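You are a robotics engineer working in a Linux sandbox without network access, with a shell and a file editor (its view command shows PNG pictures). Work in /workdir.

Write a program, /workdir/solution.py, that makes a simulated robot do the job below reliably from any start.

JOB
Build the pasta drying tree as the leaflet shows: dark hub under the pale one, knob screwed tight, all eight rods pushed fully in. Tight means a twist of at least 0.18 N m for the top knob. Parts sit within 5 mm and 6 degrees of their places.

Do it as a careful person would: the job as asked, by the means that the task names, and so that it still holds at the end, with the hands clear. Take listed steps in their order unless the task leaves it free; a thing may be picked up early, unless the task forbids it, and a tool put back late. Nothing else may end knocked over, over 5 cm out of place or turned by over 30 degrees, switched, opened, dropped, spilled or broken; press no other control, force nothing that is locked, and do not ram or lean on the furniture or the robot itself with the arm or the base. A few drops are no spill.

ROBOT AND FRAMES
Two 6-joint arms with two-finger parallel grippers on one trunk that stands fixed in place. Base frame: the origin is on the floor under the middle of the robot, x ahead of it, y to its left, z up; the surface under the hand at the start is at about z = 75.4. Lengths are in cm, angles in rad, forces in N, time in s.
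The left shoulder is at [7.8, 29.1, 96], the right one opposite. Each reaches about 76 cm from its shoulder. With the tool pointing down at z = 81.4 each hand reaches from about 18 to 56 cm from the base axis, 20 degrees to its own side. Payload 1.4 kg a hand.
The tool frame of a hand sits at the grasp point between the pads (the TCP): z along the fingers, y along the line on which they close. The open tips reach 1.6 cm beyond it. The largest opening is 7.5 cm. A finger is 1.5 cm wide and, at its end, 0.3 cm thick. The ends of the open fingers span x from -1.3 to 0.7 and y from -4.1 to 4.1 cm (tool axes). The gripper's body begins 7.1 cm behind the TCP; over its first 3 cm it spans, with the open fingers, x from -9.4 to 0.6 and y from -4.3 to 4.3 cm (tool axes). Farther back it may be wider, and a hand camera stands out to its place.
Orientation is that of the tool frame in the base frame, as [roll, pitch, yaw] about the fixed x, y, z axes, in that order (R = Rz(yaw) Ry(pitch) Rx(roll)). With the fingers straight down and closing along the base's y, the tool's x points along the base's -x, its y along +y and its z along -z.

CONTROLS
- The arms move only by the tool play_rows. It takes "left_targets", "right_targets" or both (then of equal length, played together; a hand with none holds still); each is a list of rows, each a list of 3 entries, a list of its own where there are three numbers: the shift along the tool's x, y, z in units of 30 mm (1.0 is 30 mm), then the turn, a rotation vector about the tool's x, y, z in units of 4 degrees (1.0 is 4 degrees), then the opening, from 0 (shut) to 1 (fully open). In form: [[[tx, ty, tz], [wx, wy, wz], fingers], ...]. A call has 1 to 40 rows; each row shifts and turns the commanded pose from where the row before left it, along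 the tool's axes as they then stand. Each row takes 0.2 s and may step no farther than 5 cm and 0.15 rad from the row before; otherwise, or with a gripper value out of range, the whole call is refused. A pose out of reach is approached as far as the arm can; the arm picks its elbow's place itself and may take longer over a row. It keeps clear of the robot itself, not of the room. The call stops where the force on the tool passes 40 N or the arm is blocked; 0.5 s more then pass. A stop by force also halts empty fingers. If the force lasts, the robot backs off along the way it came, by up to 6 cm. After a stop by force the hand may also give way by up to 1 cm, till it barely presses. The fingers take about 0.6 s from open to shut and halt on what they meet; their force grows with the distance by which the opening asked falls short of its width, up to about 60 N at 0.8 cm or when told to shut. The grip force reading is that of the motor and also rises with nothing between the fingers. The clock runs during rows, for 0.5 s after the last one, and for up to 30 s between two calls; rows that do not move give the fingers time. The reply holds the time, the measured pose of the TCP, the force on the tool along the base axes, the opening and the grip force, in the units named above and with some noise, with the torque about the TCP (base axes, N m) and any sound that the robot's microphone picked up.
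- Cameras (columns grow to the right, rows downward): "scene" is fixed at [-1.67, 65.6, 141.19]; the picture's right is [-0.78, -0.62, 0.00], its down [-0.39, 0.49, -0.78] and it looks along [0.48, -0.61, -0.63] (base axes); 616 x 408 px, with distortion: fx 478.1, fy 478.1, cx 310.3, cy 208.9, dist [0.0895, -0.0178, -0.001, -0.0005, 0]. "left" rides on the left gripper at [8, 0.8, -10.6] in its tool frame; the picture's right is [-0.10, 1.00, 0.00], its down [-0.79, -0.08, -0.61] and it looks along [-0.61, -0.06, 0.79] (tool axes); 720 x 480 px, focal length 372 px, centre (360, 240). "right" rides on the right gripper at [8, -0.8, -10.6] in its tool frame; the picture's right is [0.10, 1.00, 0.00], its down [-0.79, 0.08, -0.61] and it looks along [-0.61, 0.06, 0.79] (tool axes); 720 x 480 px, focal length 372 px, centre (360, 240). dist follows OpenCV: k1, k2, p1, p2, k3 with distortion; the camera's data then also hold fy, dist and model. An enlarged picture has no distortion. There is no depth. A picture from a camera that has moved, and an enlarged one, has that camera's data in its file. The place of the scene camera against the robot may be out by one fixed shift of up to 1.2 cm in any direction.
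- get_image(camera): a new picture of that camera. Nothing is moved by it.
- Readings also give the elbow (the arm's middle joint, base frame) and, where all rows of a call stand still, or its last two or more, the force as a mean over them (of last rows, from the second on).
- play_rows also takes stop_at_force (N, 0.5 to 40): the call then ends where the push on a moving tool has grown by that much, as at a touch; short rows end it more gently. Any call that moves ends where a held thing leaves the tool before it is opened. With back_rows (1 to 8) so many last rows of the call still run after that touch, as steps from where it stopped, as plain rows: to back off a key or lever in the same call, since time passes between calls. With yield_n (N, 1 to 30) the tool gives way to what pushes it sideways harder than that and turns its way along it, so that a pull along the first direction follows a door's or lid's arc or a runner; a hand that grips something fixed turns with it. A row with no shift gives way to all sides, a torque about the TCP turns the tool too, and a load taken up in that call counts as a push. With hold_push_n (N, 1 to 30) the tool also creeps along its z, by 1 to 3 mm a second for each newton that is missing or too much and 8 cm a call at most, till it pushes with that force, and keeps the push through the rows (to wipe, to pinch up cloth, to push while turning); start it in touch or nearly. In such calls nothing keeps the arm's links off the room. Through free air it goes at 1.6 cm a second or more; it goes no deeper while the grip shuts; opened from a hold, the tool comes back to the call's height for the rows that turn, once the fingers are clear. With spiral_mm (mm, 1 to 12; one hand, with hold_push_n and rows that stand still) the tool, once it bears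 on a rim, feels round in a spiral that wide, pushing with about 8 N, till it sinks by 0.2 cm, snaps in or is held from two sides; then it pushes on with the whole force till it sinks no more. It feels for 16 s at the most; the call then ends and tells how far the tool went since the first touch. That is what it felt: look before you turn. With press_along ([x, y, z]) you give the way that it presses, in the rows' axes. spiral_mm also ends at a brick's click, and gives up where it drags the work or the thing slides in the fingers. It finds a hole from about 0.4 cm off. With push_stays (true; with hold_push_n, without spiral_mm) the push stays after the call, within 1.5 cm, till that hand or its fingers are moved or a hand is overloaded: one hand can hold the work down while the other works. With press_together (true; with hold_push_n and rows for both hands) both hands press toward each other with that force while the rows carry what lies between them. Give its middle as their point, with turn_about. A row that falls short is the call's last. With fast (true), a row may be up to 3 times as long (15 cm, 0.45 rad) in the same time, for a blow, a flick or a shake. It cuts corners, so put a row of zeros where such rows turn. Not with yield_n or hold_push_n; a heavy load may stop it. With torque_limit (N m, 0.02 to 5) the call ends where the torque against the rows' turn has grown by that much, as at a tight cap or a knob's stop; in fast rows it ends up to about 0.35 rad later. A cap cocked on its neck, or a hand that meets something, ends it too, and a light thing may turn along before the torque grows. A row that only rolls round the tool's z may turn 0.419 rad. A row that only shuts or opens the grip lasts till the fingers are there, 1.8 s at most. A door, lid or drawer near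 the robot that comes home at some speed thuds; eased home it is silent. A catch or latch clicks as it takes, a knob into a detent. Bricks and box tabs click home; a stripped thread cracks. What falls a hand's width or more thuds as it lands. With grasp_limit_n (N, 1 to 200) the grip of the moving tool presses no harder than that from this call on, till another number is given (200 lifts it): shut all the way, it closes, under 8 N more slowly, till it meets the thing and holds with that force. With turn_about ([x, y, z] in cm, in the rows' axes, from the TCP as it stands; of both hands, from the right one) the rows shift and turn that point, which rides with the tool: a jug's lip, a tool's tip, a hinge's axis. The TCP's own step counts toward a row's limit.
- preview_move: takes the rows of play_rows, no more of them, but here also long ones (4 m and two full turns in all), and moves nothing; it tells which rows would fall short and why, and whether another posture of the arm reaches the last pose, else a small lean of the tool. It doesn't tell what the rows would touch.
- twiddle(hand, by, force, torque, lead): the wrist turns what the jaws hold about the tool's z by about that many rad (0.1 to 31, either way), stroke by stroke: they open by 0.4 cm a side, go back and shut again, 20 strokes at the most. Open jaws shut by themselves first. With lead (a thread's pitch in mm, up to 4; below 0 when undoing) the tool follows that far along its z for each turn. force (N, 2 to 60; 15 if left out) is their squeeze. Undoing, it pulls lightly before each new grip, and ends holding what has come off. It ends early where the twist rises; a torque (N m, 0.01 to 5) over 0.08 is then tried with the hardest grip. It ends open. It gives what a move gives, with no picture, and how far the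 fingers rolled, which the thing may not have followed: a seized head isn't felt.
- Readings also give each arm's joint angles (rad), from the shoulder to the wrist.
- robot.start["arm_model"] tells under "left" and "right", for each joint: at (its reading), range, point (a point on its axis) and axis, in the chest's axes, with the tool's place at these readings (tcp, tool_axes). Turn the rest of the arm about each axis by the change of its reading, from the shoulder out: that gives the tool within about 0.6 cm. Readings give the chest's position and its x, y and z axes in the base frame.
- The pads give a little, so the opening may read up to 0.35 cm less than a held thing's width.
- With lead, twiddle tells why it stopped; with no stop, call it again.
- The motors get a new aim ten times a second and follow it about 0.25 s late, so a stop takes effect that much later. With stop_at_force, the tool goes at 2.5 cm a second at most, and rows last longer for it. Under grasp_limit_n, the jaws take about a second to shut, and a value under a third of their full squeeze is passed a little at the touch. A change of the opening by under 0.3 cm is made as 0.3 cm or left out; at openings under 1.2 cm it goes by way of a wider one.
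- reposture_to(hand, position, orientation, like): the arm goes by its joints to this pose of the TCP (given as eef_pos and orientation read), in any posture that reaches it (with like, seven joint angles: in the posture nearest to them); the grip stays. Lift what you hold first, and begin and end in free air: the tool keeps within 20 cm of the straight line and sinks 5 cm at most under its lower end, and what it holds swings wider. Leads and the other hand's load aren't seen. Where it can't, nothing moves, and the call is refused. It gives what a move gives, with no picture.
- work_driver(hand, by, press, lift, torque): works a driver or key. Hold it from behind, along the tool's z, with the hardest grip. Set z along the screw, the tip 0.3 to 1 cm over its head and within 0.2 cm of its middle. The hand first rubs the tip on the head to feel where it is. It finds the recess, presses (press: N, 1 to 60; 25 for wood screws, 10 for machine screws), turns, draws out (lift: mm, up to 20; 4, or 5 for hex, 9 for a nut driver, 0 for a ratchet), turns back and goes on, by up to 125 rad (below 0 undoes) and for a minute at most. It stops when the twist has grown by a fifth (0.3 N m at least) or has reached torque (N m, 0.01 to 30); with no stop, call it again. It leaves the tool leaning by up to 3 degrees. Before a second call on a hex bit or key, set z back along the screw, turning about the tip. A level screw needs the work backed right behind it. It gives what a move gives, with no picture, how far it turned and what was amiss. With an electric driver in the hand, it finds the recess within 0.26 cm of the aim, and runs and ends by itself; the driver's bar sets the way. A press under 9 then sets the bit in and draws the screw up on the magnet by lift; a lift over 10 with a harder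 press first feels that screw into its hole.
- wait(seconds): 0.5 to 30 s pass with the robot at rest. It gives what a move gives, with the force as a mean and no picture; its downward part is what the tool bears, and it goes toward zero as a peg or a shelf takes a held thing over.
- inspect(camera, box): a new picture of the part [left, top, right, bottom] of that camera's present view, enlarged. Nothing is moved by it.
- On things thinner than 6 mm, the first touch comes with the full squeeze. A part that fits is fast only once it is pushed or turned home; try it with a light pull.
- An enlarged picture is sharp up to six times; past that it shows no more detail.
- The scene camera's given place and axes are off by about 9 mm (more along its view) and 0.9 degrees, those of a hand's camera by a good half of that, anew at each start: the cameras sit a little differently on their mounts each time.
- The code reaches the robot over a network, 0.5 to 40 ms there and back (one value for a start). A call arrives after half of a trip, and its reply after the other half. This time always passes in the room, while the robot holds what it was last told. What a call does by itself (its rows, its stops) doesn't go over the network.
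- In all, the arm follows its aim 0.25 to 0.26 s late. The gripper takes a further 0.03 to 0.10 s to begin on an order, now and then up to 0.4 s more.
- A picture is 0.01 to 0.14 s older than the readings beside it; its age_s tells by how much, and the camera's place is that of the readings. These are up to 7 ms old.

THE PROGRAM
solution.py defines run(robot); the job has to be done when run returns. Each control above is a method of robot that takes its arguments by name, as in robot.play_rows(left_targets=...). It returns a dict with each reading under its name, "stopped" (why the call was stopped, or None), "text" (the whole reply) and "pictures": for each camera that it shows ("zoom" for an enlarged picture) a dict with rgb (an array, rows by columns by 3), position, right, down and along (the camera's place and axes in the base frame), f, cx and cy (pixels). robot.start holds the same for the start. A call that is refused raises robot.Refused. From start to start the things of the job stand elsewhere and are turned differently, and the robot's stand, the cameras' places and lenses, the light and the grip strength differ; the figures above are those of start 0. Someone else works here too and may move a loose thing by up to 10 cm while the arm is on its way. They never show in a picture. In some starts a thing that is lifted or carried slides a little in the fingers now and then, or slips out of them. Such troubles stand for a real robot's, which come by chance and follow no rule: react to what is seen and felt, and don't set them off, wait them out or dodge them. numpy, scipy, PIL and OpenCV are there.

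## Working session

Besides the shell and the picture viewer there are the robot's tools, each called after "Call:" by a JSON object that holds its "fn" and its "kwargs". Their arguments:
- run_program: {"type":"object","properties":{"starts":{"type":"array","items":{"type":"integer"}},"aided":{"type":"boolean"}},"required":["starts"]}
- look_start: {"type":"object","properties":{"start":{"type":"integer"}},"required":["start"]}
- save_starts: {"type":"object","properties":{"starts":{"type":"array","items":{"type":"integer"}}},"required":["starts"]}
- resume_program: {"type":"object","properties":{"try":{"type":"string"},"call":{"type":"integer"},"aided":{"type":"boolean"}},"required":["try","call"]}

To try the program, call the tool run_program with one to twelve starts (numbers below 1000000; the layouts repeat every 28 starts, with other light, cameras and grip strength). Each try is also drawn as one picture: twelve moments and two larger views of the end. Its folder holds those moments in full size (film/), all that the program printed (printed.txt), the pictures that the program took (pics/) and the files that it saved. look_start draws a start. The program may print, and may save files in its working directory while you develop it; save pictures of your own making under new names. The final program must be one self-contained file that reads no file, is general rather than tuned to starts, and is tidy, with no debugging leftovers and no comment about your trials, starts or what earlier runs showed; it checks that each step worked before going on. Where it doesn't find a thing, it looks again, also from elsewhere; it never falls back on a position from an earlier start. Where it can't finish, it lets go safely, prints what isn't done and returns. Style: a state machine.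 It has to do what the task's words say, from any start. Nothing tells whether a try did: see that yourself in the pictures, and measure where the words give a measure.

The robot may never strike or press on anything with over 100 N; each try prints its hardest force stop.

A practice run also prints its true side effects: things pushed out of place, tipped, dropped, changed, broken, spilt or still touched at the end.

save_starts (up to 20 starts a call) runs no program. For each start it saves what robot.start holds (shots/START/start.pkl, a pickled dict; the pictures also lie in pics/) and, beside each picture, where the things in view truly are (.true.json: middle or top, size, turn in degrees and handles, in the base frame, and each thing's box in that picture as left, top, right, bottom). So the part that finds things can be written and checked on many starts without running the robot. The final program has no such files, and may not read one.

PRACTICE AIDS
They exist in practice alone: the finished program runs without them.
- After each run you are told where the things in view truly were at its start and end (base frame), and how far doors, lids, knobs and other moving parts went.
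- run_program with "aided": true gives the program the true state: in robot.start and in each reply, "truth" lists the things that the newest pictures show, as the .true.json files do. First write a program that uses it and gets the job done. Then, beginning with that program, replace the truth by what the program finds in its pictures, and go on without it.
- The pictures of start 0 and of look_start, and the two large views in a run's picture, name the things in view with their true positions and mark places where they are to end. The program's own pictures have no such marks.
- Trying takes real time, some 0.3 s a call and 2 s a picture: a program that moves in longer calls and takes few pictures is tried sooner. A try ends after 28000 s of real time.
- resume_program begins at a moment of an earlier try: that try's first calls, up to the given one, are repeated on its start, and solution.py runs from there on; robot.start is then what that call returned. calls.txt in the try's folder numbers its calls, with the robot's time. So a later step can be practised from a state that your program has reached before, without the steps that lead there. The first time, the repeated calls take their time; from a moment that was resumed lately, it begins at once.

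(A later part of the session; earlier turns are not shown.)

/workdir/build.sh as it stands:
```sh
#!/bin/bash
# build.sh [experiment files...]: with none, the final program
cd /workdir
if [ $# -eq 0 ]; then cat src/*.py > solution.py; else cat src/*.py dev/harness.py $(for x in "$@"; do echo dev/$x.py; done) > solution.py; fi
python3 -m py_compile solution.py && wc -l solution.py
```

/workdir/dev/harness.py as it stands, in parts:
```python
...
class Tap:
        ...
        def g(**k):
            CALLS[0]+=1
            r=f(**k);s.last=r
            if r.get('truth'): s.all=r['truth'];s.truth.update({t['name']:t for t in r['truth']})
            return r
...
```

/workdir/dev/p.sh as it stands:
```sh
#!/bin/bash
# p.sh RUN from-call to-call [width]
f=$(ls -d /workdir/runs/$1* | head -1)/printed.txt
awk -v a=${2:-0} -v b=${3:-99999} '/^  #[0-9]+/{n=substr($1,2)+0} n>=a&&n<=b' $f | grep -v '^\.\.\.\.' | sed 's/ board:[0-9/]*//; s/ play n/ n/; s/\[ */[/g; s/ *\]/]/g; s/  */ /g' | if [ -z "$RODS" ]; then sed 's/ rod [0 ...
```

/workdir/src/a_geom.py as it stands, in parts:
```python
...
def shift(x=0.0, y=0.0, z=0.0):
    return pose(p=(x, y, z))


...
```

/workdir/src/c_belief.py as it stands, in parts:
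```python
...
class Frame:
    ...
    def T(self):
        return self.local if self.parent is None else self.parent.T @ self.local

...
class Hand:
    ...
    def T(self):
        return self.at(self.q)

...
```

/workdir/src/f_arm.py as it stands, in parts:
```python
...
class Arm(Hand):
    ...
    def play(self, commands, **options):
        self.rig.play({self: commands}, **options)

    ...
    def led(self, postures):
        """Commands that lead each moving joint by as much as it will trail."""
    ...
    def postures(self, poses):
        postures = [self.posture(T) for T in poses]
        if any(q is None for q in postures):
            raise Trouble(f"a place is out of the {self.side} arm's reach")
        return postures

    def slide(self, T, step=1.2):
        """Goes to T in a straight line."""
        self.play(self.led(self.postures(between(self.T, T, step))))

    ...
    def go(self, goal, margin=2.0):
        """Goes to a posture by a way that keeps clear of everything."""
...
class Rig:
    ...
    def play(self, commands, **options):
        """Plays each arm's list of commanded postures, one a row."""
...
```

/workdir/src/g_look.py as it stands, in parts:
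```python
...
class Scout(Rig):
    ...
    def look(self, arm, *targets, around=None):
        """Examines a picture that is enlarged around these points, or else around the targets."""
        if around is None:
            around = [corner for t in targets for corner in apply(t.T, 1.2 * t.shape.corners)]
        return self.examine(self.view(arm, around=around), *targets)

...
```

```bash
cd /workdir && cat src/f_arm.py src/g_look.py
```

```text
# ---------------------------------------------------------------- driving the arms

FRICTION = np.array([0.17, 0.33, 0.25, 0.25, 0.27, 0.2]) * DEG
STIFFNESS = np.array([8000.0, 8000.0, 8000.0, 1000.0, 1000.0, 1000.0])
WIGGLE = (1.5, 1.5, -1.3, -1.3, 0.0)
TREMBLE = (*np.repeat([-2.7, 2.2, -1.8, 1.45, -1.15, 0.85, -0.6], 2), 0.0)


class Trouble(Exception):
    """A step did not work."""


def read_posture(reply, side):
    """The joint angles, sharpened by the finer reading of the tool's pose."""
    q = np.delete(reply[side + "_joint angles"], 2)
    T = pose(Rotation.from_euler("xyz", reply[side + "_orientation"]).as_matrix(), reply[side + "_eef_pos"])
    trust = np.array([0.04, 0.04, 0.04, 0.8, 0.8, 0.8])
    J = jacobian(side, q) * trust[:, None]
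    return q + np.linalg.solve(J.T @ J + np.eye(6), J.T @ (trust * offset(fk(side, q), T)))


class Arm(Hand):
    """One arm: what it was last told, how far friction makes its joints trail that, and what it holds."""

    def __init__(self, rig, side):
        super().__init__(rig.belief, side, read_posture(rig.reply, side))
        self.rig, self.aimed, self.opening, self.held = rig, self.q.copy(), 1.0, None
        self.bias = np.zeros(6)
        self.mount = true_mount(side, rig.reply["pictures"][side])
        self.rest = ik(side, pose(aim(0, 25), (27, -31 * SIDE[side], 101)))

    def reading(self, name):
        return np.array(self.rig.reply[f"{self.side}_{name}"])

    def balls(self, q, gap=None):
        hand = hand_balls(round(self.gap if gap is None else gap, 1))
        return np.vstack([placed(self.at(q), hand), arm_balls(self.side, q)])

    def bulk(self, q):
        load = [placed(self.at(q) @ self.held.local, self.held.shape.balls)] if self.held else []
        return np.vstack([self.balls(q)] + load)

    def rows(self, commands):
        rows = []
        for q in commands:
            d = offset(fk(self.side, self.aimed), fk(self.side, q))
            rows.append([(d[:3] / 3).tolist(), (d[3:] / (4 * DEG)).tolist(), self.opening])
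            self.aimed = q
        return rows

    def relax(self, done=False):
        """Commands the arm to be where it is, unless the robot has done so by itself."""
        T, self.aimed = fk(self.side, self.q), self.q.copy()
        if done:
            return
        self.rig.call("reposture_to", hand=self.side, position=T[:3, 3].tolist(), like=np.insert(self.q, 2, 0).tolist(),
                      orientation=Rotation.from_matrix(T[:3, :3]).as_euler("xyz").tolist())

    def play(self, commands, **options):
        self.rig.play({self: commands}, **options)

    def strain(self, q, force, point, torque=np.zeros(3)):
        """How far the soft joints have to be commanded beyond q to exert a force at a point and a torque (N cm)."""
        _, points, axes = chain(self.side, self.true_angles(q))
        return (cross(axes, point - apply(self.end_errors()[0], points)) @ force + axes @ torque) / STIFFNESS

    def command(self, q):
        """What holds the arm and its load at q."""
        if self.held is None:
            return q + self.bias
        return q + self.bias + self.strain(q, self.held.kind.weight * UP, apply(self.at(q) @ self.held.local, self.held.kind.middle))

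    def led(self, postures):
        """Commands that lead each moving joint by as much as it will trail."""
        lead, last, commands = np.clip(self.aimed - self.command(self.q), -FRICTION, FRICTION), self.q, []
        for q in postures:
            moves = np.abs(q - last) > 0.1 * DEG
            lead, last = np.where(moves, np.sign(q - last) * FRICTION, lead), np.where(moves, q, last)
            commands.append(self.command(last) + lead)
        return commands

    def shaken(self, command, pattern):
        """A tremble about a command that frees the joints from friction and hardly moves the TCP."""
        J = jacobian(self.side, command)[:3]
        swing = min((FRICTION * (1, *signs) for signs in itertools.product((1, -1), repeat=5)), key=lambda d: norm(J @ d))
        return [command + k * swing for k in pattern]

    def paced(self, corners):
        """Rows along straight lines between postures, slow at both ends."""
        rows = [corners[0]]
        for a, b in zip(corners, corners[1:]):
            t, length = 0.0, travel(a, b)
            while t < length:
                speed = np.abs(jacobian(self.side, rows[-1]) @ (b - a) / length)
                step = min(3.6 / norm(speed[:3]), 0.115 / (norm(speed[3:]) + 1e-9), 6.0)
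                t = min(length, t + min(step, 1.5 + 0.6 * t, 0.7 + 0.5 * (length - t)))
                rows.append(a + (b - a) * t / length)
        return rows[1:] or corners[-1:]

    def postures(self, poses):
        postures = [self.posture(T) for T in poses]
        if any(q is None for q in postures):
            raise Trouble(f"a place is out of the {self.side} arm's reach")
        return postures

    def slide(self, T, step=1.2):
        """Goes to T in a straight line."""
        self.play(self.led(self.postures(between(self.T, T, step))))

    def settle(self, T, point=(0, 0, 0), within=0.15):
        """Comes to rest at T, till that point of the tool's frame is so near its place."""
        for _ in range(3):
            *way, q = self.postures(between(self.T, T))
            self.play([self.command(p) for p in way] + self.shaken(self.command(q), TREMBLE))
            if norm(offset(self.T, T)[:3]) > 0.9:
                raise Trouble(f"something is in the {self.side} hand's way")
            self.bias = self.bias + 0.6 * (q - self.q)
            if norm(apply(self.T, point) - apply(T, point)) < within:
                break

    def go(self, goal, margin=2.0):
        """Goes to a posture by a way that keeps clear of everything."""
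        room = self.rig.room(self)
        corners = route(self.q, goal, self.rest, lambda q: room.clearance(self.bulk(q)), margin, self.rig.rng)
        if corners is None:
            raise Trouble(f"no clear way for the {self.side} arm")
        self.bias = self.bias * math.exp(-travel(self.q, goal) / 20)
        self.play(self.led(self.paced(corners)))

    def open_to(self, gap):
        self.opening = min(1.0, gap / OPENING)
        self.play([self.aimed])

    def shut(self, newtons=200):
        self.opening = 0.0
        self.play([self.aimed], grasp_limit_n=newtons)


class Rig:
    """The robot with its cameras, and the things that it knows of."""

    def __init__(self, robot):
        self.robot, self.reply, self.belief = robot, robot.start, Belief()
        self.rng = self.belief.rng
        self.arms = [Arm(self, side) for side in SIDE]
        self.left, self.right = self.arms
        self.tripod = Frame(self.belief, "scene camera")
        self.tripod.put(None, given_pose(robot.start["pictures"]["scene"]), 1.0, 0.7)
        self.surroundings = surroundings_shape()
        self.board = Frame(self.belief, "board", board_shape())
        self.base, self.post = Part(self.belief, "base", BASE), Part(self.belief, "post", POST)
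        self.hubs = [Part(self.belief, "dark hub", DARK_HUB), Part(self.belief, "pale hub", PALE_HUB)]
        self.knob = Part(self.belief, "knob", KNOB)
        self.rods = [Part(self.belief, f"rod {k + 1}", ROD) for k in range(8)]
        self.parts = [self.base, self.post, *self.hubs, self.knob, *self.rods]

    @property
    def things(self):
        return [t for t in (self.board, *self.parts) if t.known]

    def other(self, arm):
        return self.left if arm is self.right else self.right

    def call(self, control, **arguments):
        try:
            self.reply = getattr(self.robot, control)(**arguments)
        except self.robot.Refused as refusal:
            raise Trouble(f"the robot refused: {refusal}")
        for arm in self.arms:
            arm.turn_to(read_posture(self.reply, arm.side))
            arm.gap = float(arm.reading("finger_gap"))

    def play(self, commands, **options):
        """Plays each arm's list of commanded postures, one a row."""
        for i in range(0, max(map(len, commands.values())), 40):
            rows = {arm.side + "_targets": arm.rows(postures[i:i + 40]) for arm, postures in commands.items()}
            self.call("play_rows", **rows, **options)
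            why = self.reply["stopped"] or ("out of reach" in self.reply["text"] and "a place was out of reach")
            if why:
                for arm in commands:
                    arm.relax("commanded pose is now the measured one" in self.reply["text"])
                raise Trouble(f"a move was cut short: {why}")

    def clutter(self, but):
        return Room([(t.shape, t.T) for t in self.things if t is not but])

    def room(self, arm, but=(), alone=False, busy=()):
        """What the arm has to keep clear of: the other arm too, unless `alone`, and that at its `busy` postures."""
        other = self.other(arm)
        shapes = [(t.shape, t.T) for t in self.things if t is not arm.held and t not in but]
        balls = [] if alone else np.vstack([other.balls(other.q)] + [other.balls(q, OPENING) for q in busy])
        return Room(shapes + [(self.surroundings, self.board.T)] if shapes else [], balls)

    def view(self, arm, picture=None, around=()):
        """A picture from an arm's camera or (None) the scene's, enlarged around some points if given."""
        name = arm.side if arm else "scene"
        frame, mount = (arm, arm.mount) if arm else (self.tripod, np.eye(4))
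        if len(around):
            first = self.robot.start["pictures"][name]
            P, size = apply(inv(frame.T @ mount), around), np.array(first["rgb"].shape[1::-1])
            uv = ((first["cx"], first["cy"]) + first["f"] * P[:, :2] / np.maximum(P[:, 2:], 1)).clip(0, size)
            half = size * np.clip(((np.ptp(uv, axis=0) + 30) / size).max(), 0.25, 1) / 2
            middle = ((uv.min(0) + uv.max(0)) / 2).clip(half, size - half)
            picture = self.robot.inspect(camera=name, box=[*map(float, middle - half), *map(float, middle + half)])
            picture = picture["pictures"]["zoom"]
        elif picture is None:
            picture = self.robot.get_image(camera=name)["pictures"][name]
        return View(picture, frame, mount, np.vstack([a.balls(a.q) for a in self.arms if a is not arm]))


# ---------------------------------------------------------------- finding things

BOARD_TONE, TONE_DOUBT = np.array([4.8, -0.17, 0.04]), np.array([0.3, 0.11, 0.035])
SEEN, MISSED = 0.55, 0.4
WHOLE_TABLE = (-24, 28, -50, 50)
LOOKOUTS = [(x, y, 0.0) for x in (-6, 16) for y in (-38, -22, -7, 7, 22, 38)]


class Scout(Rig):
    """Keeps the belief true by looking."""

    def rough_boards(self, views):
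        """Likely poses of the board, best first: where the pictures are blue, with wood all round."""
        points, blue, out = level(grid(0, 128, -64, 64, 1.0), BOARD_Z), np.zeros(128 * 128, np.float32), []
        for view in views:
            warmth = view.tones(points)[:, 1]
            blue += view.sees(points, []) * (1.0 * (warmth < -0.06) - (warmth > 0.15))
        for yaw in np.arange(-90, 90, 3) * DEG:
            beyond = (np.abs(grid(-46, 47, -46, 47, 1.0) @ rz(yaw)[:2, :2]) - (16, 38)).max(1).reshape(93, 93)
            pattern = np.select([beyond < -6, beyond < 0, beyond < 4], [0.3, 1.0, -1.5]).astype(np.float32)
            score = cv2.filter2D(blue.reshape(128, 128), -1, pattern, borderType=cv2.BORDER_CONSTANT)
            tops = np.flatnonzero(score >= cv2.dilate(score, np.ones((9, 9))))
            out += [(score.flat[i], pose(rz(yaw), points[i])) for i in tops if score.flat[i] > 0.5 * score.max() > 0]
        return [T for _, T in sorted(out, key=lambda pair: -pair[0])]

    def fit_board(self, views, guess):
        """Fits the board, with the rods on their racks and the post in its stand. Returns how many views agree."""
        self.board.put(None, guess, (2.5, 2.5, 0.4), (0.05, 0.05, 3))
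        self.post.put(self.board, STAND, 0.05, 0.5)
        for rod, notch in zip(self.rods, NOTCHES):
            rod.put(self.board, notch, (0.02, 0.04, 0.3), 0.15 * rod.kind.turns)
        fitted = []
        for view in views + views:
            if view not in fitted:
                fit = Fit(self.belief, view, self.things)
                fit.search(fit.things, count=5, rounds=3 * bool(fitted))
                if sum(fit.found.values()) > 120 and fit.overall > 0.75:
                    fit.commit()
                    fitted.append(view)
                else:
                    fit.undo()
        return len(fitted)

    def find_board(self, views):
        x, cov = self.belief.x, self.belief.cov
        for guess in self.rough_boards(views)[:6]:
            self.belief.x, self.belief.cov = x.copy(), cov.copy()
            if self.fit_board(views, guess) == len(views):
                return True
        self.belief.x, self.belief.cov = x, cov
        for thing in self.things:
            thing.anchor = None
        return False

    def examine(self, view, *targets):
        """Fits a picture; what it plainly does not show as believed is left out. Returns the targets seen."""
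        fit = Fit(self.belief, view, self.things)
        groups = [[t] for t in targets if t in fit.things]
        support = fit.search(*groups or [fit.things])
        if fit.sought and not fit.clean:
            x, cov, wider = self.belief.x, self.belief.cov.copy(), fit.anew()
            view.frame.loosen(0.5, 0.6)
            if wider.search(fit.things, *groups, rounds=1) > support + 3 + 0.04 * sum(fit.sought.values()):
                fit = wider
            else:
                self.belief.x, self.belief.cov = x, cov
        shares = {t: fit.share(t) for t in fit.things if fit.sought.get(t, 0) >= 10}
        doubted = [t for t, share in shares.items() if share < MISSED]
        if doubted:
            fit.things, fit.others = [t for t in fit.things if t not in doubted], doubted
            fit.refine((2, 1.2, 1))
        if fit.gain is None or fit.cost > 150:
            fit.undo()
            return []
        fit.commit()
        return [t for t in targets if shares.get(t, 0) > SEEN]

    def likeness(self, view, part, points):
        """How much the picture has the part's colour at these points; the board serves as the measure."""
        if part.kind.colour is None:
            return np.ones(len(points))
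        samples = apply(self.board.T, level(grid(-14, 15, -36, 37, 2.0), 0.05))
        samples = samples[view.sees(samples, self.things)]
        measure = np.median(view.tones(samples), axis=0) if len(samples) > 20 else BOARD_TONE
        return np.exp(-0.5 * np.square((view.tones(points) - measure - part.kind.colour) / TONE_DOUBT).sum(1))

    def ground(self, xy):
        """The height of what lies under these places, in the board's frame."""
        z = np.where((np.abs(xy) < (16, 38)).all(1), 0.0, -BOARD_THICK)
        return np.where(norm(xy - self.base.local[:2, 3]) < 8.8, 2.6, z) if self.base.known else z

    def set_down(self, part, local):
        """Believes the part to be about there: flat on the ground, unless it may lean on something."""
        part.put(self.board, local, 0.02, 0.1)
        raised = placed(part.T, part.shape.balls) + (0, 0, 1.0, 0.4)
        flat = np.ptp(self.ground(apply(local, part.shape.corners)[:, :2])) == 0 and self.clutter(part).clearance(raised) > 0.3
        if flat or part is self.base:
            part.loosen((0.5, 0.5, 0.03), (0.3, 0.3, 10), part.place)
        else:
            part.loosen(0.5, 12, part.place)

    def candidates(self, view, part, area):
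        """Poses on the board or the table at which the part would look much like the picture, best first."""
        xy, board, into, out = grid(*area, 0.35), self.board.T, inv(view.T), []
        ground = self.ground(xy)
        for height, rests in itertools.groupby(part.kind.rests, lambda R: np.ptp(part.shape.corners @ R[2]).round(1) / 2):
            rests, places = list(rests), level(xy, ground + height)
            like = self.likeness(view, part, apply(board, places + (0, 0, 0.5 * height)))
            keep = np.flatnonzero(like > 0.2)
            keep = keep[view.sees(apply(board, places[keep] + (0, 0, height)), self.things)]
            tiles = np.floor((xy[keep] - area[::2]) / 3) @ (1000, 1)
            for tile in np.unique(tiles):
                cells = keep[tiles == tile]
                uv = view.pixels(apply(into @ board, places[cells]))
                centre = norm(uv - uv.mean(0)).argmin()
                poses = [pose(R, places[cells[centre]] - R @ part.kind.middle) for R in rests]
                outlines = view.outline([(part.shape, board @ T) for T in poses], self.things, 5.0)
                for R, (_, at, normals) in zip(rests, outlines):
                    if len(at) > 9:
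                        score = view.match(at, normals, uv - uv[centre]) / (len(at) + 10) + 0.15 * like[cells]
                        out.append((score.max(), pose(R, places[cells[score.argmax()]] - R @ part.kind.middle)))
        return [T for _, T in sorted(out, key=lambda pair: -pair[0])]

    def spot(self, view, part, area=WHOLE_TABLE, not_at=(), bar=SEEN):
        """Seeks a part whose place is not known in an area (x, x, y, y) of the board's frame."""
        part.anchor, tried, best = None, [], (bar, None)
        others, room = self.things, self.clutter(part)
        middle = apply(self.board.T, (np.mean(area[:2]), np.mean(area[2:]), 0))
        coarse = view if area is WHOLE_TABLE else view.shrunk(13 * norm(middle - view.T[:3, 3]))
        for T in self.candidates(coarse, part, area):
            place = apply(T, part.kind.middle)
            near = [R for p, R in tried if norm(place - p) < 2]
            if len(tried) > 19:
                break
            if len(near) > 11 or sum(R[2] @ T[2, :3] > 0.9 for R in near) > 3 or any(norm(place - p) < 2 for p in not_at):
                continue
            self.set_down(part, T)
            if room.clearance(placed(part.T, part.shape.balls)) < -1.0:
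                continue
            tried.append((place, T[:3, :3]))
            rough, fit = Fit(self.belief, coarse, [part], others), Fit(self.belief, view, [part], others)
            rough.refine((4, 2.5, 1.5))
            fit.refine((2, 1.2, 1))
            merit = fit.found.get(part, 0) / (fit.sought.get(part, 0) + 5) - 0.005 * fit.cost
            balls = placed(part.T, part.shape.balls)
            if merit > best[0] and room.clearance(balls) > -0.6 and self.likeness(view, part, balls[:, :3]).mean() > 0.15:
                best = (merit, part.local)
            fit.undo()
        part.anchor = None
        if best[1] is not None:
            self.set_down(part, best[1])
            self.examine(view, part)
        return part.known

    def look(self, arm, *targets, around=None):
        """Examines a picture that is enlarged around these points, or else around the targets."""
        if around is None:
            around = [corner for t in targets for corner in apply(t.T, 1.2 * t.shape.corners)]
        return self.examine(self.view(arm, around=around), *targets)

    def vantage(self, arm, points, distance, dip=50, but=(), busy=(), across=np.zeros(3)):
        """A posture from which the arm's camera sees these points well, looking down by about `dip` degrees."""
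        middle, room, now, options = points.mean(0), self.room(arm, busy=busy), arm.q, []
        ahead = math.atan2(*(middle - arm.foot[:3, 3])[1::-1]) / DEG
        ray = np.array([0.0, -math.sin(17 * DEG), math.cos(17 * DEG)])
        for turn, more, farther, roll in itertools.product(range(-75, 76, 15), range(-30, 31, 10), (0, 4, 9), (0, -35, 35)):
            R = rz((ahead + turn) * DEG) @ ry((dip + more + 90) * DEG) @ rz((90 + roll) * DEG) @ rx(-17 * DEG)
            T = pose(R, middle - R @ ray * (distance + farther)) @ inv(arm.mount)
            cost = (turn / 60) ** 2 + (more / 20) ** 2 + farther / 6 + abs(roll) / 60 + 4 * (R @ ray @ across) ** 2
            if all(norm(T[:3, 3] - tried) > 7 for tried in but):
                options.append((cost, T))
        best, things, other = (np.inf, None), self.things, self.other(arm)
        for cost, T in sorted(options, key=lambda option: option[0]):
            q = arm.posture(T, 0.06) if cost < best[0] else None
            if q is not None and room.clearance(arm.bulk(q)) > 2.0:
                arm.q = q
                view = View(self.robot.start["pictures"][arm.side], arm, arm.mount, other.balls(other.q))
                toward = points + 0.1 * (view.T[:3, 3] - points)
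                best = min(best, (cost + 8 * (1 - view.sees(toward, things).mean()), q), key=lambda pair: pair[0])
                arm.q = now
        if best[1] is None:
            raise Trouble(f"the {arm.side} camera has no place to look from")
        return best[1]

    def watch(self, points, distance, dip, but=()):
        """Brings the camera that is best placed for it to look at these points; returns its arm."""
        for arm in sorted(self.arms, key=lambda a: norm(points.mean(0) - a.foot[:3, 3])):
            try:
                self.make_way(arm, level(points, 8.0))
                arm.go(self.vantage(arm, points, distance, dip, but))
                return arm
            except Trouble:
                continue
        raise Trouble("no camera has a place to look from")

    def make_way(self, arm, balls):
        """Sends the other arm to rest if it is idle and near these balls."""
        other = self.other(arm)
        if other.opening > 0 and travel(other.q, other.rest) > 3 and Room([], other.balls(other.q)).clearance(balls) < 5:
            other.go(other.rest)

    def confirm(self, part):
        """Finds a loose part anew from nearby, which also shows how it is turned."""
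        x, y, _ = part.place
        middle = apply(part.T, COLLAR_TOP * UP if part is self.base else part.kind.middle)
        points = apply(part.T, part.shape.balls[:, :3]) if part.shape.slender else middle + box(-2, 2, -2, 2, -1, 1)
        arm = self.watch(points, 30 if part is self.post else 21, 60)
        self.look(arm)
        around = np.vstack([points, middle + box(-4, 4, -4, 4, -2, 2)])
        return self.spot(self.view(arm, around=around), part, (x - 3, x + 3, y - 3, y + 3))

    def seek(self, part):
        """Searches for a loose part, from the places nearest to where it was last."""
        last = apply(inv(self.board.T) @ part.T, part.kind.middle) if part.known else np.zeros(3)
        part.anchor, wrong = None, []
        for place in [*self.arms, None, *sorted(LOOKOUTS, key=lambda p: norm(p - last))]:
            try:
                eye = self.watch(apply(self.board.T, place + box(-5, 5, -5, 5, 0, 1)), 30, 65) if type(place) is tuple else place
                view = self.view(eye)
                self.examine(view)
                if self.spot(view, part, not_at=wrong, bar=0.5):
                    guess = part.place
                    if self.confirm(part):
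                        return
                    wrong.append(guess)
            except Trouble:
                part.anchor = None
        raise Trouble(f"the {part.name} is nowhere to be seen")
```

```bash
cd /workdir && cat src/h_grip.py src/i_fit.py dev/xlib.py dev/harness.py dev/x3.py; dev/p.sh 017_start18
```

```text
# ---------------------------------------------------------------- choosing grips, taking and releasing

STANDOFF, JAW_ROOM, HOVER = 4.5, 1.9, 3.0


def cheapest(options, whole_cost):
    """The best (cost, result) of some (least cost, option) pairs; a whole cost is worked out only where it matters."""
    best = (np.inf, None)
    for least, option in sorted(options, key=lambda pair: pair[0]):
        if least >= best[0]:
            break
        best = min(best, whole_cost(least, option), key=lambda pair: pair[0])
    return best


def cramp(q):
    return 0.08 / (leeway(q) + 0.02)


def jaw_gap(part):
    return min(OPENING, part.kind.width + JAW_ROOM)


def ease(arm, room, poses, gap):
    """What it costs the hand to be at these poses: infinite where it does not get there or touches something."""
    cost = 0.0
    for T in poses:
        q = arm.posture(T, 0.04)
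        if q is None:
            return np.inf
        balls = arm.balls(q, gap)
        balls[:, 3] += np.minimum(0.05 * norm(balls[:, :3] - T[:3, 3]), 0.8)
        clear = room.clearance(balls)
        if clear < 0.05:
            return np.inf
        cost = max(cost, cramp(q) + 0.1 / (min(clear, 1.0) + 0.1))
    return cost


class Station:
    """A pose at which a part is taken or left, the way out of it, and what each grip costs there."""

    def __init__(self, rig, part, T, lift, resting=True):
        self.part, self.T, self.lift, self.resting = part, T, lift, resting
        self.room, self.known = rig.room(rig.left, but=[part], alone=True), {}

    def spins(self, arm, grip):
        """(least cost, spin) for the part's symmetries under which the arm reaches the grip."""
        key = arm, grip.tobytes()
            self.known[key] = []
            for spin, tool in zip(self.part.kind.spins, self.T @ self.part.kind.spins @ grip):
                slant = 5 * tool[2, 1] ** 2 * self.resting
                q = arm.posture(tool, 0.04) if tool[2, 2] < 0.5 and slant < 1.5 else None
                if q is not None:
                    self.known[key].append((slant + cramp(q), (spin, slant)))

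    def least(self, arm, grip):
        return min((cost for cost, _ in self.spins(arm, grip)), default=np.inf)

    def best(self, arm, grip):
        def whole_cost(_, option):
            spin, slant = option
            tool = self.T @ spin @ grip
            poses = [tool, moved(tool, self.lift), tool @ shift(z=-STANDOFF)]
            return slant + ease(arm, self.room, poses, jaw_gap(self.part)), spin
        key = grip.tobytes(), arm
            self.known[key] = cheapest(self.spins(arm, grip), whole_cost)


def link(holds, *stations):
    """The best (cost, (arm, grip)) of some (cost, arm, grip) holds that serves at all these stations."""
    def total(cost, arm, grip, price):
        for station in stations:
            cost += price(station, arm, grip) if cost < np.inf else 0.0
        return cost

    options = [(total(*hold, Station.least), hold) for hold in holds]
    return cheapest(options, lambda _, hold: (total(*hold, lambda s, a, g: s.best(a, g)[0]), hold[1:]))


class Handler(Scout):
    """Takes parts and lets them go."""

    def holds(self, part):
        return [(cost, arm, grip) for arm in self.arms for cost, grip in part.kind.grips]

    def source(self, part):
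        return Station(self, part, part.T, UP * (6.0 if part is self.post else 2.0))

    def target(self, part):
        seat = part.host.T @ part.seat
        return Station(self, part, seat, seat[:3, 2] * (part.depth + HOVER), resting=False)

    def stopovers(self, part):
        """Free places on the board at which the part could lie, in no order."""
        room = self.clutter(part)
        for _ in range(1500):
            R = part.kind.rests[self.rng.integers(len(part.kind.rests))]
            place = (*self.rng.uniform((-12, -33), (12, 33)), np.ptp(part.shape.corners @ R[2]) / 2)
            local = pose(R, place - R @ part.kind.middle)
            balls = placed(local, part.shape.balls)
            wide = placed(self.board.T, level(level(balls[:, :2], 2.6), 2.5))
            if (np.abs(balls[:, :2]) < (14, 36)).all() and room.clearance(wide) > 0:
                yield Station(self, part, self.board.T @ local, 2.0 * UP)

    def detour(self, part, holds, source=None):
        """The best (cost, ((arm, grip), stopover)) for getting a part to its seat with one change of grip."""
        target, best = self.target(part), (np.inf, None)
        sources = [source] if source else []
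        first = [hold for hold in holds if all(s.best(*hold[1:])[0] < np.inf for s in sources)]
        second = [hold for hold in self.holds(part) if target.best(*hold[1:])[0] < np.inf]
        for count, stopover in enumerate(self.stopovers(part)):
            if best[0] < 1.5 + count / 40:
                break
            cost, hold = link(first, stopover, *sources)
            if cost < best[0]:
                cost += link(second, stopover, target)[0]
                best = min(best, (cost, (hold, stopover)), key=lambda pair: pair[0])
        return best

    def bring(self, arm, T):
        """Moves a hand to a pose, with the other arm out of the way."""
        q = arm.postures([T])[0]
        self.make_way(arm, arm.bulk(q))
        arm.go(q)

    def grip_holds(self, arm, part):
        return abs(arm.gap - part.kind.width + 0.1) < 0.35

    def take(self, arm, part, grip):
        """Grips the part where the camera shows it, and lifts it. Returns False if it is not there."""
        arm.open_to(jaw_gap(part))
        self.bring(arm, part.T @ grip @ shift(z=-STANDOFF))
        part.loosen((0.3, 0.3, 0.03), (0.3, 0.3, 2), part.place)
        if not self.look(arm, part, around=[]):
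            return False
        arm.settle(part.T @ grip, within=0.3)
        arm.shut()
        if not self.grip_holds(arm, part):
            raise Trouble(f"the fingers missed the {part.name}")
        lift, arm.held = self.source(part).lift, part
        part.hand_over(arm, 0.15, 1.5)
        arm.slide(moved(arm.T, lift), 0.8)
        return True

    def check_grip(self, arm, *others):
        """Finds the held part anew, as it may have slid or turned between the fingers."""
        part = arm.held
        part.loosen((0.9, 0.03, 0.9), (0.5, 5.0, 0.5), np.zeros(3))
        if not self.grip_holds(arm, part) or part not in self.look(arm, part, *others, around=[]):
            raise Trouble(f"the {part.name} is not seen in the hand")

    def release(self, arm, parent, cm, degrees):
        """Opens the hand and draws it back."""
        part, arm.held = arm.held, None
        part.hand_over(parent, cm, degrees)
        arm.play([arm.command(arm.q)])
        arm.open_to(jaw_gap(part))
        arm.slide(arm.T @ shift(z=-STANDOFF))

    def lay_down(self, arm, stopover):
        part = arm.held
        part.rename_axes(inv(stopover.best(arm, inv(part.local))[1]))
        self.bring(arm, moved(stopover.T, stopover.lift) @ inv(part.local))
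        self.check_grip(arm)
        arm.settle(moved(stopover.T, 0.4 * UP) @ inv(part.local), within=0.3)
        arm.slide(moved(stopover.T, -0.25 * UP) @ inv(part.local), 0.3)
        self.release(arm, self.board, 0.3, 3)


# ---------------------------------------------------------------- fitting one part to another


def patch(T, half, heights):
    """Points round the z axis of T."""
    return apply(T, np.vstack([level(square(half), z) for z in heights]))


class Fitter(Handler):
    """Lines a held part up with its seat and pushes it home."""

    def tool_for(self, part, height):
        """The tool's pose that has the held part so far out of its seat."""
        return part.host.T @ part.seat @ shift(z=height) @ inv(part.local)

    def mouth(self, part):
        return part.host.T @ part.seat @ shift(*part.kind.tip) @ shift(z=part.depth)

    def sway(self):
        """Allows for the play of the post in its socket and for a nudge of the base."""
        self.base.loosen((0.1, 0.1, 0), (0, 0, 0.5))
        if self.post.fitted:
            self.post.loosen(0.01, (0.5, 0.5, 0.7))

    def path_of(self, arm, part):
        seated = self.tool_for(part, 0.0)
        return arm.postures([seated, self.tool_for(part, part.depth / 2), seated @ shift(z=-STANDOFF)])

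    def align(self, arm, part, helper):
        """Brings the part's tip just before the mouth of its seat, as both hands' cameras show the two."""
        self.sway()
        self.check_grip(arm, part.host)
        self.look(helper, part.host, part, around=patch(self.mouth(part), 3, (-7, 7)))
        for _ in range(4):
            goal = self.tool_for(part, part.depth + 0.6)
            arm.settle(goal, apply(part.local, part.kind.tip))
            self.look(arm, part, part.host, around=[])
            seen = self.look(helper, part, part.host, around=patch(self.mouth(part), 2.5, (-4, 4)))
            miss = offset(goal, self.tool_for(part, part.depth + 0.6))
            print('   miss', dg(miss), part.doubt())
            if len(seen) == 2 and part.doubt() < 0.25 and norm(miss[:3]) < 0.25:
                return
        raise Trouble(f"the {part.name} could not be lined up")

    def push_home(self, arm, part, newtons, step=0.9):
        """Feeds the part along its seat's axis, with more force where it sticks. Returns how far out it stays."""
        force, axis = 0.0, (part.host.T @ part.seat)[:3, 2]
        for _ in range(40):
            height = part.error[2]
            q, = arm.postures([self.tool_for(part, max(height - step, -0.3))])
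            arm.play(arm.shaken(arm.command(q) + arm.strain(q, -force * axis, part.tip), WIGGLE))
            if height - part.error[2] > 0.3:
                force = max(0.0, force - 1.5)
            elif force >= newtons:
                break
            else:
                force += 1.5
        return part.error[2]
def begin(robot,cls):
    g=cls(robot)
    for a in g.arms: a.relax()
    for a in g.arms: a.go(a.rest)
    V=[g.view(a) for a in g.arms];print('board',g.find_board([g.view(None)]+V),g.board.T[:3,3])
    for p in [g.base]+g.hubs+[g.knob]:
        any(g.spot(v,p,bar=.5) for v in (V if p is not g.knob else V[::-1]));print(p.name,p.known and p.local[:3,3])
    g.post.assign(g.base,shift(z=1.2),3.5);g.hubs[0].assign(g.post,shift(z=22.9),7.0);g.hubs[1].assign(g.post,pose(rz(45*DEG),(0,0,25.7)),4.2);g.knob.assign(g.post,shift(z=28.7),1.4)
    return g
def fetch(g,p):
    for i in range(6):
        if not p.known: g.seek(p)
        src=g.source(p);t=time.process_time();c,hold=link(g.holds(p),src,g.target(p));stop=None
        if hold is None: c,(hold,stop)=g.detour(p,g.holds(p),src)
        a,grip=hold;print('plan',p.name,c,a.side,stop and stop.T[:3,3],time.process_time()-t)
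        if not g.take(a,p,src.best(a,grip)[1]@grip): g.seek(p);continue
        g.check_grip(a)
        c,spin=g.target(p).best(a,inv(p.local))
        if spin is None: g.lay_down(a,g.detour(p,[(0,a,inv(p.local))])[1][1]);continue
        p.rename_axes(inv(spin));return a
def deliver(g,p,dip):
    for i in range(3):
        try: a=fetch(g,p);present(g,a,p,dip);return a
        except Trouble as e:
            print('TROUBLE',e)
            for a in g.arms:
                if a.held and a.gap<.5: p.hand_over(g.board,1,1);a.held=None;a.open_to(7.5);g.seek(p)
                elif a.held: raise
def present(g,a,p,dip):
    g.bring(a,g.tool_for(p,p.depth+HOVER));o=g.other(a)
    o.go(g.vantage(o,patch(g.mouth(p),1.5,(-1,2)),18,dip,busy=g.path_of(a,p),across=unit(g.mouth(p)[:3,3]-(a.T@a.mount)[:3,3])));g.align(a,p,o);print('aligned',dg(p.error),p.doubt())
def seat(g,p,dip):
    a=deliver(g,p,dip);h=g.push_home(a,p,4.5);print('pushed',dg(p.error));assert h<.3
    g.release(a,p.host,.05,1);p.put(p.host,p.seat,(.02,.02,.2),.7);p.fitted=True;g.sway();g.look(a,p,around=[]);g.look(g.other(a),p,around=patch(p.T,3,(-3,4)));print('seat',dg(p.error))
# ---- development harness (never part of the final program)
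import zlib, pickle, time, os, sys, glob, traceback
np.set_printoptions(precision=2,suppress=True,linewidth=220)
def dg(d): return np.r_[d[:3],d[3:]/DEG]
LOG=[];CALLS=[0];T0=time.time()
def overlay(view,things):
    im=view.rgb.copy()
    for _,uv,n in view.outline([(t.shape,t.T) for t in things],things):
        if not len(uv): continue
        w,wt=view.peaks(uv,n,3); ok=(wt*(abs(w)<1.5)).max(1)>0.4
        for (u,v),o in zip(uv,ok): cv2.circle(im,(int(u*16),int(v*16)),20,(0,255,0) if o else (255,0,0),-1,cv2.LINE_AA,4)
    return im
class Tap:
    def __init__(s,robot): s.robot=robot;s.start=robot.start;s.Refused=robot.Refused;s.truth={t['name']:t for t in robot.start.get('truth') or []}
    def __getattr__(s,name):
        f=getattr(s.robot,name)
        def g(**k):
            CALLS[0]+=1
            r=f(**k);s.last=r
            if r.get('truth'): s.all=r['truth'];s.truth.update({t['name']:t for t in r['truth']})
            return r
        return g
def extra(r): return ' | '.join(l for l in r['text'].split('\n') if l and not l.startswith(('left_','right_','chest','clock','left joints','right joints')))
_call=Rig.call
def call(self,control,**k):
    st=_call(self,control,**k);r=self.reply
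    for a in self.arms:
        if a.side+'_targets' in k or k.get('hand')==a.side or control=='wait':
            n=len(k.get(a.side+'_targets',[]))
            print(f"  #{CALLS[0]} t{r['clock']:.1f} {a.side[0].upper()} {control[:4]} n{n} p{a.T[:3,3]} lag{(a.aimed-a.q)/DEG} F{a.reading('ft_force')} M{a.reading('torque')} g{a.gap} {float(a.reading('gripper_force')):.0f}",{x:y for x,y in k.items() if not x.endswith('targets') and control!='reposture_to'} or '',r['stopped'] or '',extra(r))
    LOG.append(dict(call=CALLS[0],control=control,args=k,reply={x:y for x,y in r.items() if x!='pictures'},q=[a.q for a in self.arms],aimed=[a.aimed for a in self.arms],T=[a.T for a in self.arms]))
    return st
Rig.call=call
_examine=Scout.examine
def examine(self,view,*targets):
    before={t:inv(view.T)@t.T for t in targets};Tb=inv(self.board.T)@view.frame.T;x0=self.belief.x.copy()
    out=_examine(self,view,*targets)
    f=Fit(self.belief,view,self.things);x=self.belief.x.copy();f.refine((1,));self.belief.x=x
    name=getattr(view.frame,'side','scene')
    print(f"  #{CALLS[0]} look {name} f{view.f:.0f} hand{dg(offset(Tb,inv(self.board.T)@view.frame.T))}",' '.join(f"{t.name}:{f.found[t]:.0f}/{f.sought[t]}" for t in f.sought),'|',' '.join(f"{t.name}{'' if t in out else '(NO)'}{dg(offset(before[t],inv(view.T)@t.T))}" for t in targets))
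    cv2.imwrite(f'v{CALLS[0]:04d}_{name}.jpg',overlay(view,self.things)[...,::-1],[1,80])
    LOG.append(dict(call=CALLS[0],control='look',side=name,q=[a.q for a in self.arms],T=inv(self.board.T)@view.frame.T,things={t.name:inv(self.board.T)@t.T for t in self.things},sought={t.name:n for t,n in f.sought.items()}))
    return out
Scout.examine=examine
def frames_of(g): return [g.tripod,g.board,g.base,g.post,*g.hubs,g.knob,*g.rods]+g.arms
def state(g):
    frames=frames_of(g);ids={id(f):i for i,f in enumerate(frames)}
    def enc(v):
        if id(v) in ids: return ('@',ids[id(v)])
        if isinstance(v,(list,tuple,set)): return type(v)(enc(x) for x in v)
        if isinstance(v,dict): return {enc(k):enc(x) for k,x in v.items()}
        return v
    skip=('belief','shape','rig','robot','rests','reply','surroundings','arms','hubs','rods','parts','kind')
    return pickle.dumps(dict(x=g.belief.x,cov=g.belief.cov,calls=CALLS[0],clock=g.reply['clock'],reply={k:v for k,v in g.reply.items() if k not in('pictures','truth')},
        state=[{k:enc(v) for k,v in vars(f).items() if k not in skip and not callable(v)} for f in frames+[g]]))
def unstate(g,blob):
    d=pickle.loads(blob);frames=frames_of(g);g.belief.x,g.belief.cov=d['x'],d['cov'];CALLS[0]=d['calls'];g.reply=d['reply']
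    def dec(v):
        if isinstance(v,tuple) and len(v)==2 and isinstance(v[0],str) and v[0]=='@': return frames[v[1]]
        if isinstance(v,(list,tuple,set)): return type(v)(dec(x) for x in v)
        if isinstance(v,dict): return {dec(k):dec(x) for k,x in v.items()}
        return v
    for f,st in zip(frames+[g],d['state']): vars(f).update({k:dec(v) for k,v in st.items()})
    return d
def start_of(g): return {k:v for k,v in g.robot.start.items() if k!='truth'}
_view=Rig.view
def view(self,arm,picture=None,around=()):
    v=_view(self,arm,picture,around)
    if picture is None and isinstance(self.robot,Tap):
        if not os.path.exists('start.pkl'): pickle.dump(start_of(self),open('start.pkl','wb'))
        pic=dict(next(iter(self.robot.last['pictures'].values())));pic['rgb']=zlib.crc32(np.ascontiguousarray(pic['rgb']).tobytes())
        with open('views.pkl','ab') as f: pickle.dump((CALLS[0],arm and arm.side,pic,zlib.compress(state(self),1),self.robot.last.get('truth')),f)
    return v
Rig.view=view
def snapshot(g,tag):
    """Remembers the state as of the latest call (which must be one that returns readings)."""
    g.call('wait',seconds=0.5)
    if not os.path.exists('start.pkl'): pickle.dump(start_of(g),open('start.pkl','wb'))
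    open(f'snap_{tag}.pkl','wb').write(state(g));print(f'SNAP {tag} call {CALLS[0]} clock {g.reply["clock"]}')
def restore(cls,robot,run,tag):
    now=robot.start;robot.start=pickle.load(open(f'/workdir/runs/{run}/start.pkl','rb'));g=cls(robot);d=unstate(g,open(f'/workdir/runs/{run}/snap_{tag}.pkl','rb').read())
    print('restored; clock',d['clock'],now['clock']);g.call('wait',seconds=0.5);return g
def run(robot):
    try: experiment(Tap(robot))
    except Exception: traceback.print_exc(file=sys.stdout)
    finally:
        pickle.dump(LOG,open('log.pkl','wb'));print('.'*2400);print('wall %.0f cpu %.0f calls %d'%(time.time()-T0,time.process_time(),CALLS[0]))
def experiment(robot):
    g=begin(robot,Fitter);L,R=g.arms
    print(g.confirm(g.base),g.base.local)
    seat(g,g.post,35);snapshot(g,'post')
    for h in g.hubs: seat(g,h,0);snapshot(g,h.name[0])
    k=g.knob;print(k.known and g.confirm(k),k.known and k.local)
    a=deliver(g,k,0);snapshot(g,'abovek')
    print(g.push_home(a,k,3,.5));snapshot(g,'onk')
restored; clock 226.8 226.8
 #131 t228.0 L wait n0 p[36.48 12.28 110.11] lag[0.49 0.3 -0.76 0.61 0.1 -0.09] F[0. 1.1 0.7] M[0.07 0.06 0.05] g7.45 0 {'seconds': 0.5} 
 #131 t228.0 R wait n0 p[42.15 3.39 107.3] lag[0.17 1.02 1.67 1.93 0.17 0.09] F[-0.5 0.5 5.6] M[-0.17 0.14 0.02] g3.08 60 {'seconds': 0.5} 
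 #132 t228.7 R n1 p[42.15 3.41 107.39] lag[0.04 -0.15 0.23 -0.16 0.05 -0.09] F[-2.5 -1.3 -1.9] M[-0.02 0.01 -0.04] g3.08 60 
 #133 t231.7 L n12 p[26.01 31.61 100.62] lag[-0.05 0.19 -0.48 0.69 0.21 0.2] F[0.2 -0.9 0.8] M[0. -0.03 -0.02] g7.45 0 
 #134 t232.6 R n1 p[42.15 3.4 107.4] lag[0.04 -0.14 0.23 -0.17 0.05 -0.09] F[-0.1 0.3 0.6] M[-0.01 -0.01 -0.02] g5.08 0 
 #135 look right f372 hand[-0.03 0.08 -0.02 -0.17 -0.07 -0.06] dark hub:58/71 pale hub:81/103 knob:29/42 | knob(NO)[0.01 0.02 -0.02 -0.24 0.5 -0.24]
 TRUTH [('top ', [43.0, 3.0, 107.1], 60.0, 0)]
[0.02 -0.07 0.52 0.11 0.08 0.07]
left [(40, -5), (46, -5), (52, -5), (58, -5), (64, -5), (70, -5), (76, -5), (82, -5), (88, -5), (94, -5)]
right [(40, 70), (46, 95), (52, 110), (58, 120), (64, 125), (70, 130), (76, 115), (82, 105), (88, 100), (94, 100)]
70 [107.42078881117217, 102.42078881117217, 97.42078881117217, 92.42078881117217, 87.42078881117217, 82.42078881117217, 77.42078881117217, 72.42078881117217, 67.42078881117217, 62.42078881117217, 57.4
 #136 t235.7 R n4 p[40.03 1.12 109.81] lag[0.14 -0.48 0.09 0.23 0.16 -0.01] F[-3.9 -2.2 -4.5] M[0.1 -0.03 -0.08] g5.08 0 
Traceback (most recent call last):
 File "solution.py", line 1773, in run
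 try: experiment(Tap(robot))
 ~~~~~~~~~~^^^^^^^^^^^^
 File "solution.py", line 1828, in experiment
 a.slide(a.T@shift(z=-4));a.go(a.postures([pose_at(az[0])@shift(z=-4)])[0]);g.look(a,k,around=[])
 ~~~~~~~~~~^^^^^^^^^^^^^^^^^^^^^^^^^^^^^^
 File "solution.py", line 1120, in postures
 raise Trouble(f"a place is out of the {self.side} arm's reach")
<run_path>.Trouble: a place is out of the right arm's reach
wall 463 cpu 2 calls 136
```

```bash
cd /workdir && python3 - <<'E'
s=open('dev/x5.py').read()
s=s.replace("    a.slide(a.T@shift(z=-4));a.go(a.postures([pose_at(az[0])@shift(z=-4)])[0]);g.look(a,k,around=[])\n",
"""    m=len(az)//2;a.slide(a.T@shift(z=-3));a.go(a.postures([pose_at(az[m])@shift(z=-3)])[0]);g.look(a,k,around=[]);a.slide(pose_at(az[m]))
    az=az[1:-1];m-=1;a.play(a.led(a.postures([pose_at(z) for z in az[m::-1]])))
""")
open('dev/x5.py','w').write(s)
E
./build.sh xlib x5
```

```text
1839 solution.py
```

Call:
{"fn": "resume_program", "kwargs": {"try": "016_start18", "call": 130, "aided": true}}

```text
start 18: the program ran to its end; ended at 560 s after 127 calls; force stops 0; side effects: none; picture: runs/018_start18/film.png
truly, at the start (base frame, cm): square post middle [52.0, -29.0, 90.8], turned -90.0 degrees; dark hub middle [52.0, 26.0, 78.0], turned -90.0 degrees; drying rod middle [36.0, 24.5, 78.1], turned 0.0 degrees; drying rod middle [36.0, 28.7, 78.1], turned 0.0 degrees; drying rod middle [36.0, 32.9, 78.1], turned 0.0 degrees; drying rod middle [36.0, 37.1, 78.1], turned 0.0 degrees; pale hub middle [52.0, 35.5, 78.0], turned -90.0 degrees; drying rod middle [36.0, -18.5, 78.1], turned 0.0 degrees; drying rod middle [36.0, -22.7, 78.1], turned 0.0 degrees; drying rod middle [36.0, -26.9, 78.1], turned 0.0 degrees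; drying rod middle [36.0, -31.1, 78.1], turned 0.0 degrees; top knob middle [49.4, -22.2, 78.2], turned -14.0 degrees; marble base middle [43.0, 3.0, 78.9], turned -90.0 degrees; blue work board middle [42.0, 3.0, 77.5], turned -90.0 degrees
truly, at the end (base frame, cm): square post middle [43.0, 3.0, 92.0], turned -91.0 degrees; dark hub middle [43.0, 3.0, 100.7], turned -91.0 degrees; drying rod middle [36.0, 24.5, 78.1], turned 0.0 degrees; drying rod middle [36.0, 28.7, 78.1], turned 0.0 degrees; drying rod middle [36.0, 32.9, 78.1], turned 0.0 degrees; drying rod middle [36.0, 37.1, 78.1], turned 0.0 degrees; pale hub middle [43.0, 3.0, 103.5], turned -136.0 degrees; drying rod middle [36.0, -18.5, 78.1], turned 0.0 degrees; drying rod middle [36.0, -22.7, 78.1], turned 0.0 degrees; top knob middle [43.0, 3.0, 106.6], turned -53.0 degrees; marble base middle [43.0, 3.0, 78.9], turned -90.0 degrees; blue work board middle [42.0, 3.0, 77.5], turned -90.0 degrees; pasta tree leaflet middle [72.5, 3.0, 88.7], turned -90.0 degrees
1  0.   -0.03] g5.12 0 {'seconds': 0.5}  
SNAP down call 257 clock 559.9
.........................................................................................................................................................................................................................................................................................................................................................................................................................................................................................................................................................................................................................................................................................................................................................................................................................................................................................................................................................................................................................................................................................................................................................................................................................................................................................................................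.......................................................................................................................................................................................................................................................................................................................................................................................................................................................................................................................................................................................................................................................................................................................................................................................................................................................................................................................................................................................................................................................................................................................................................................
wall 603 cpu 15 calls 257
```

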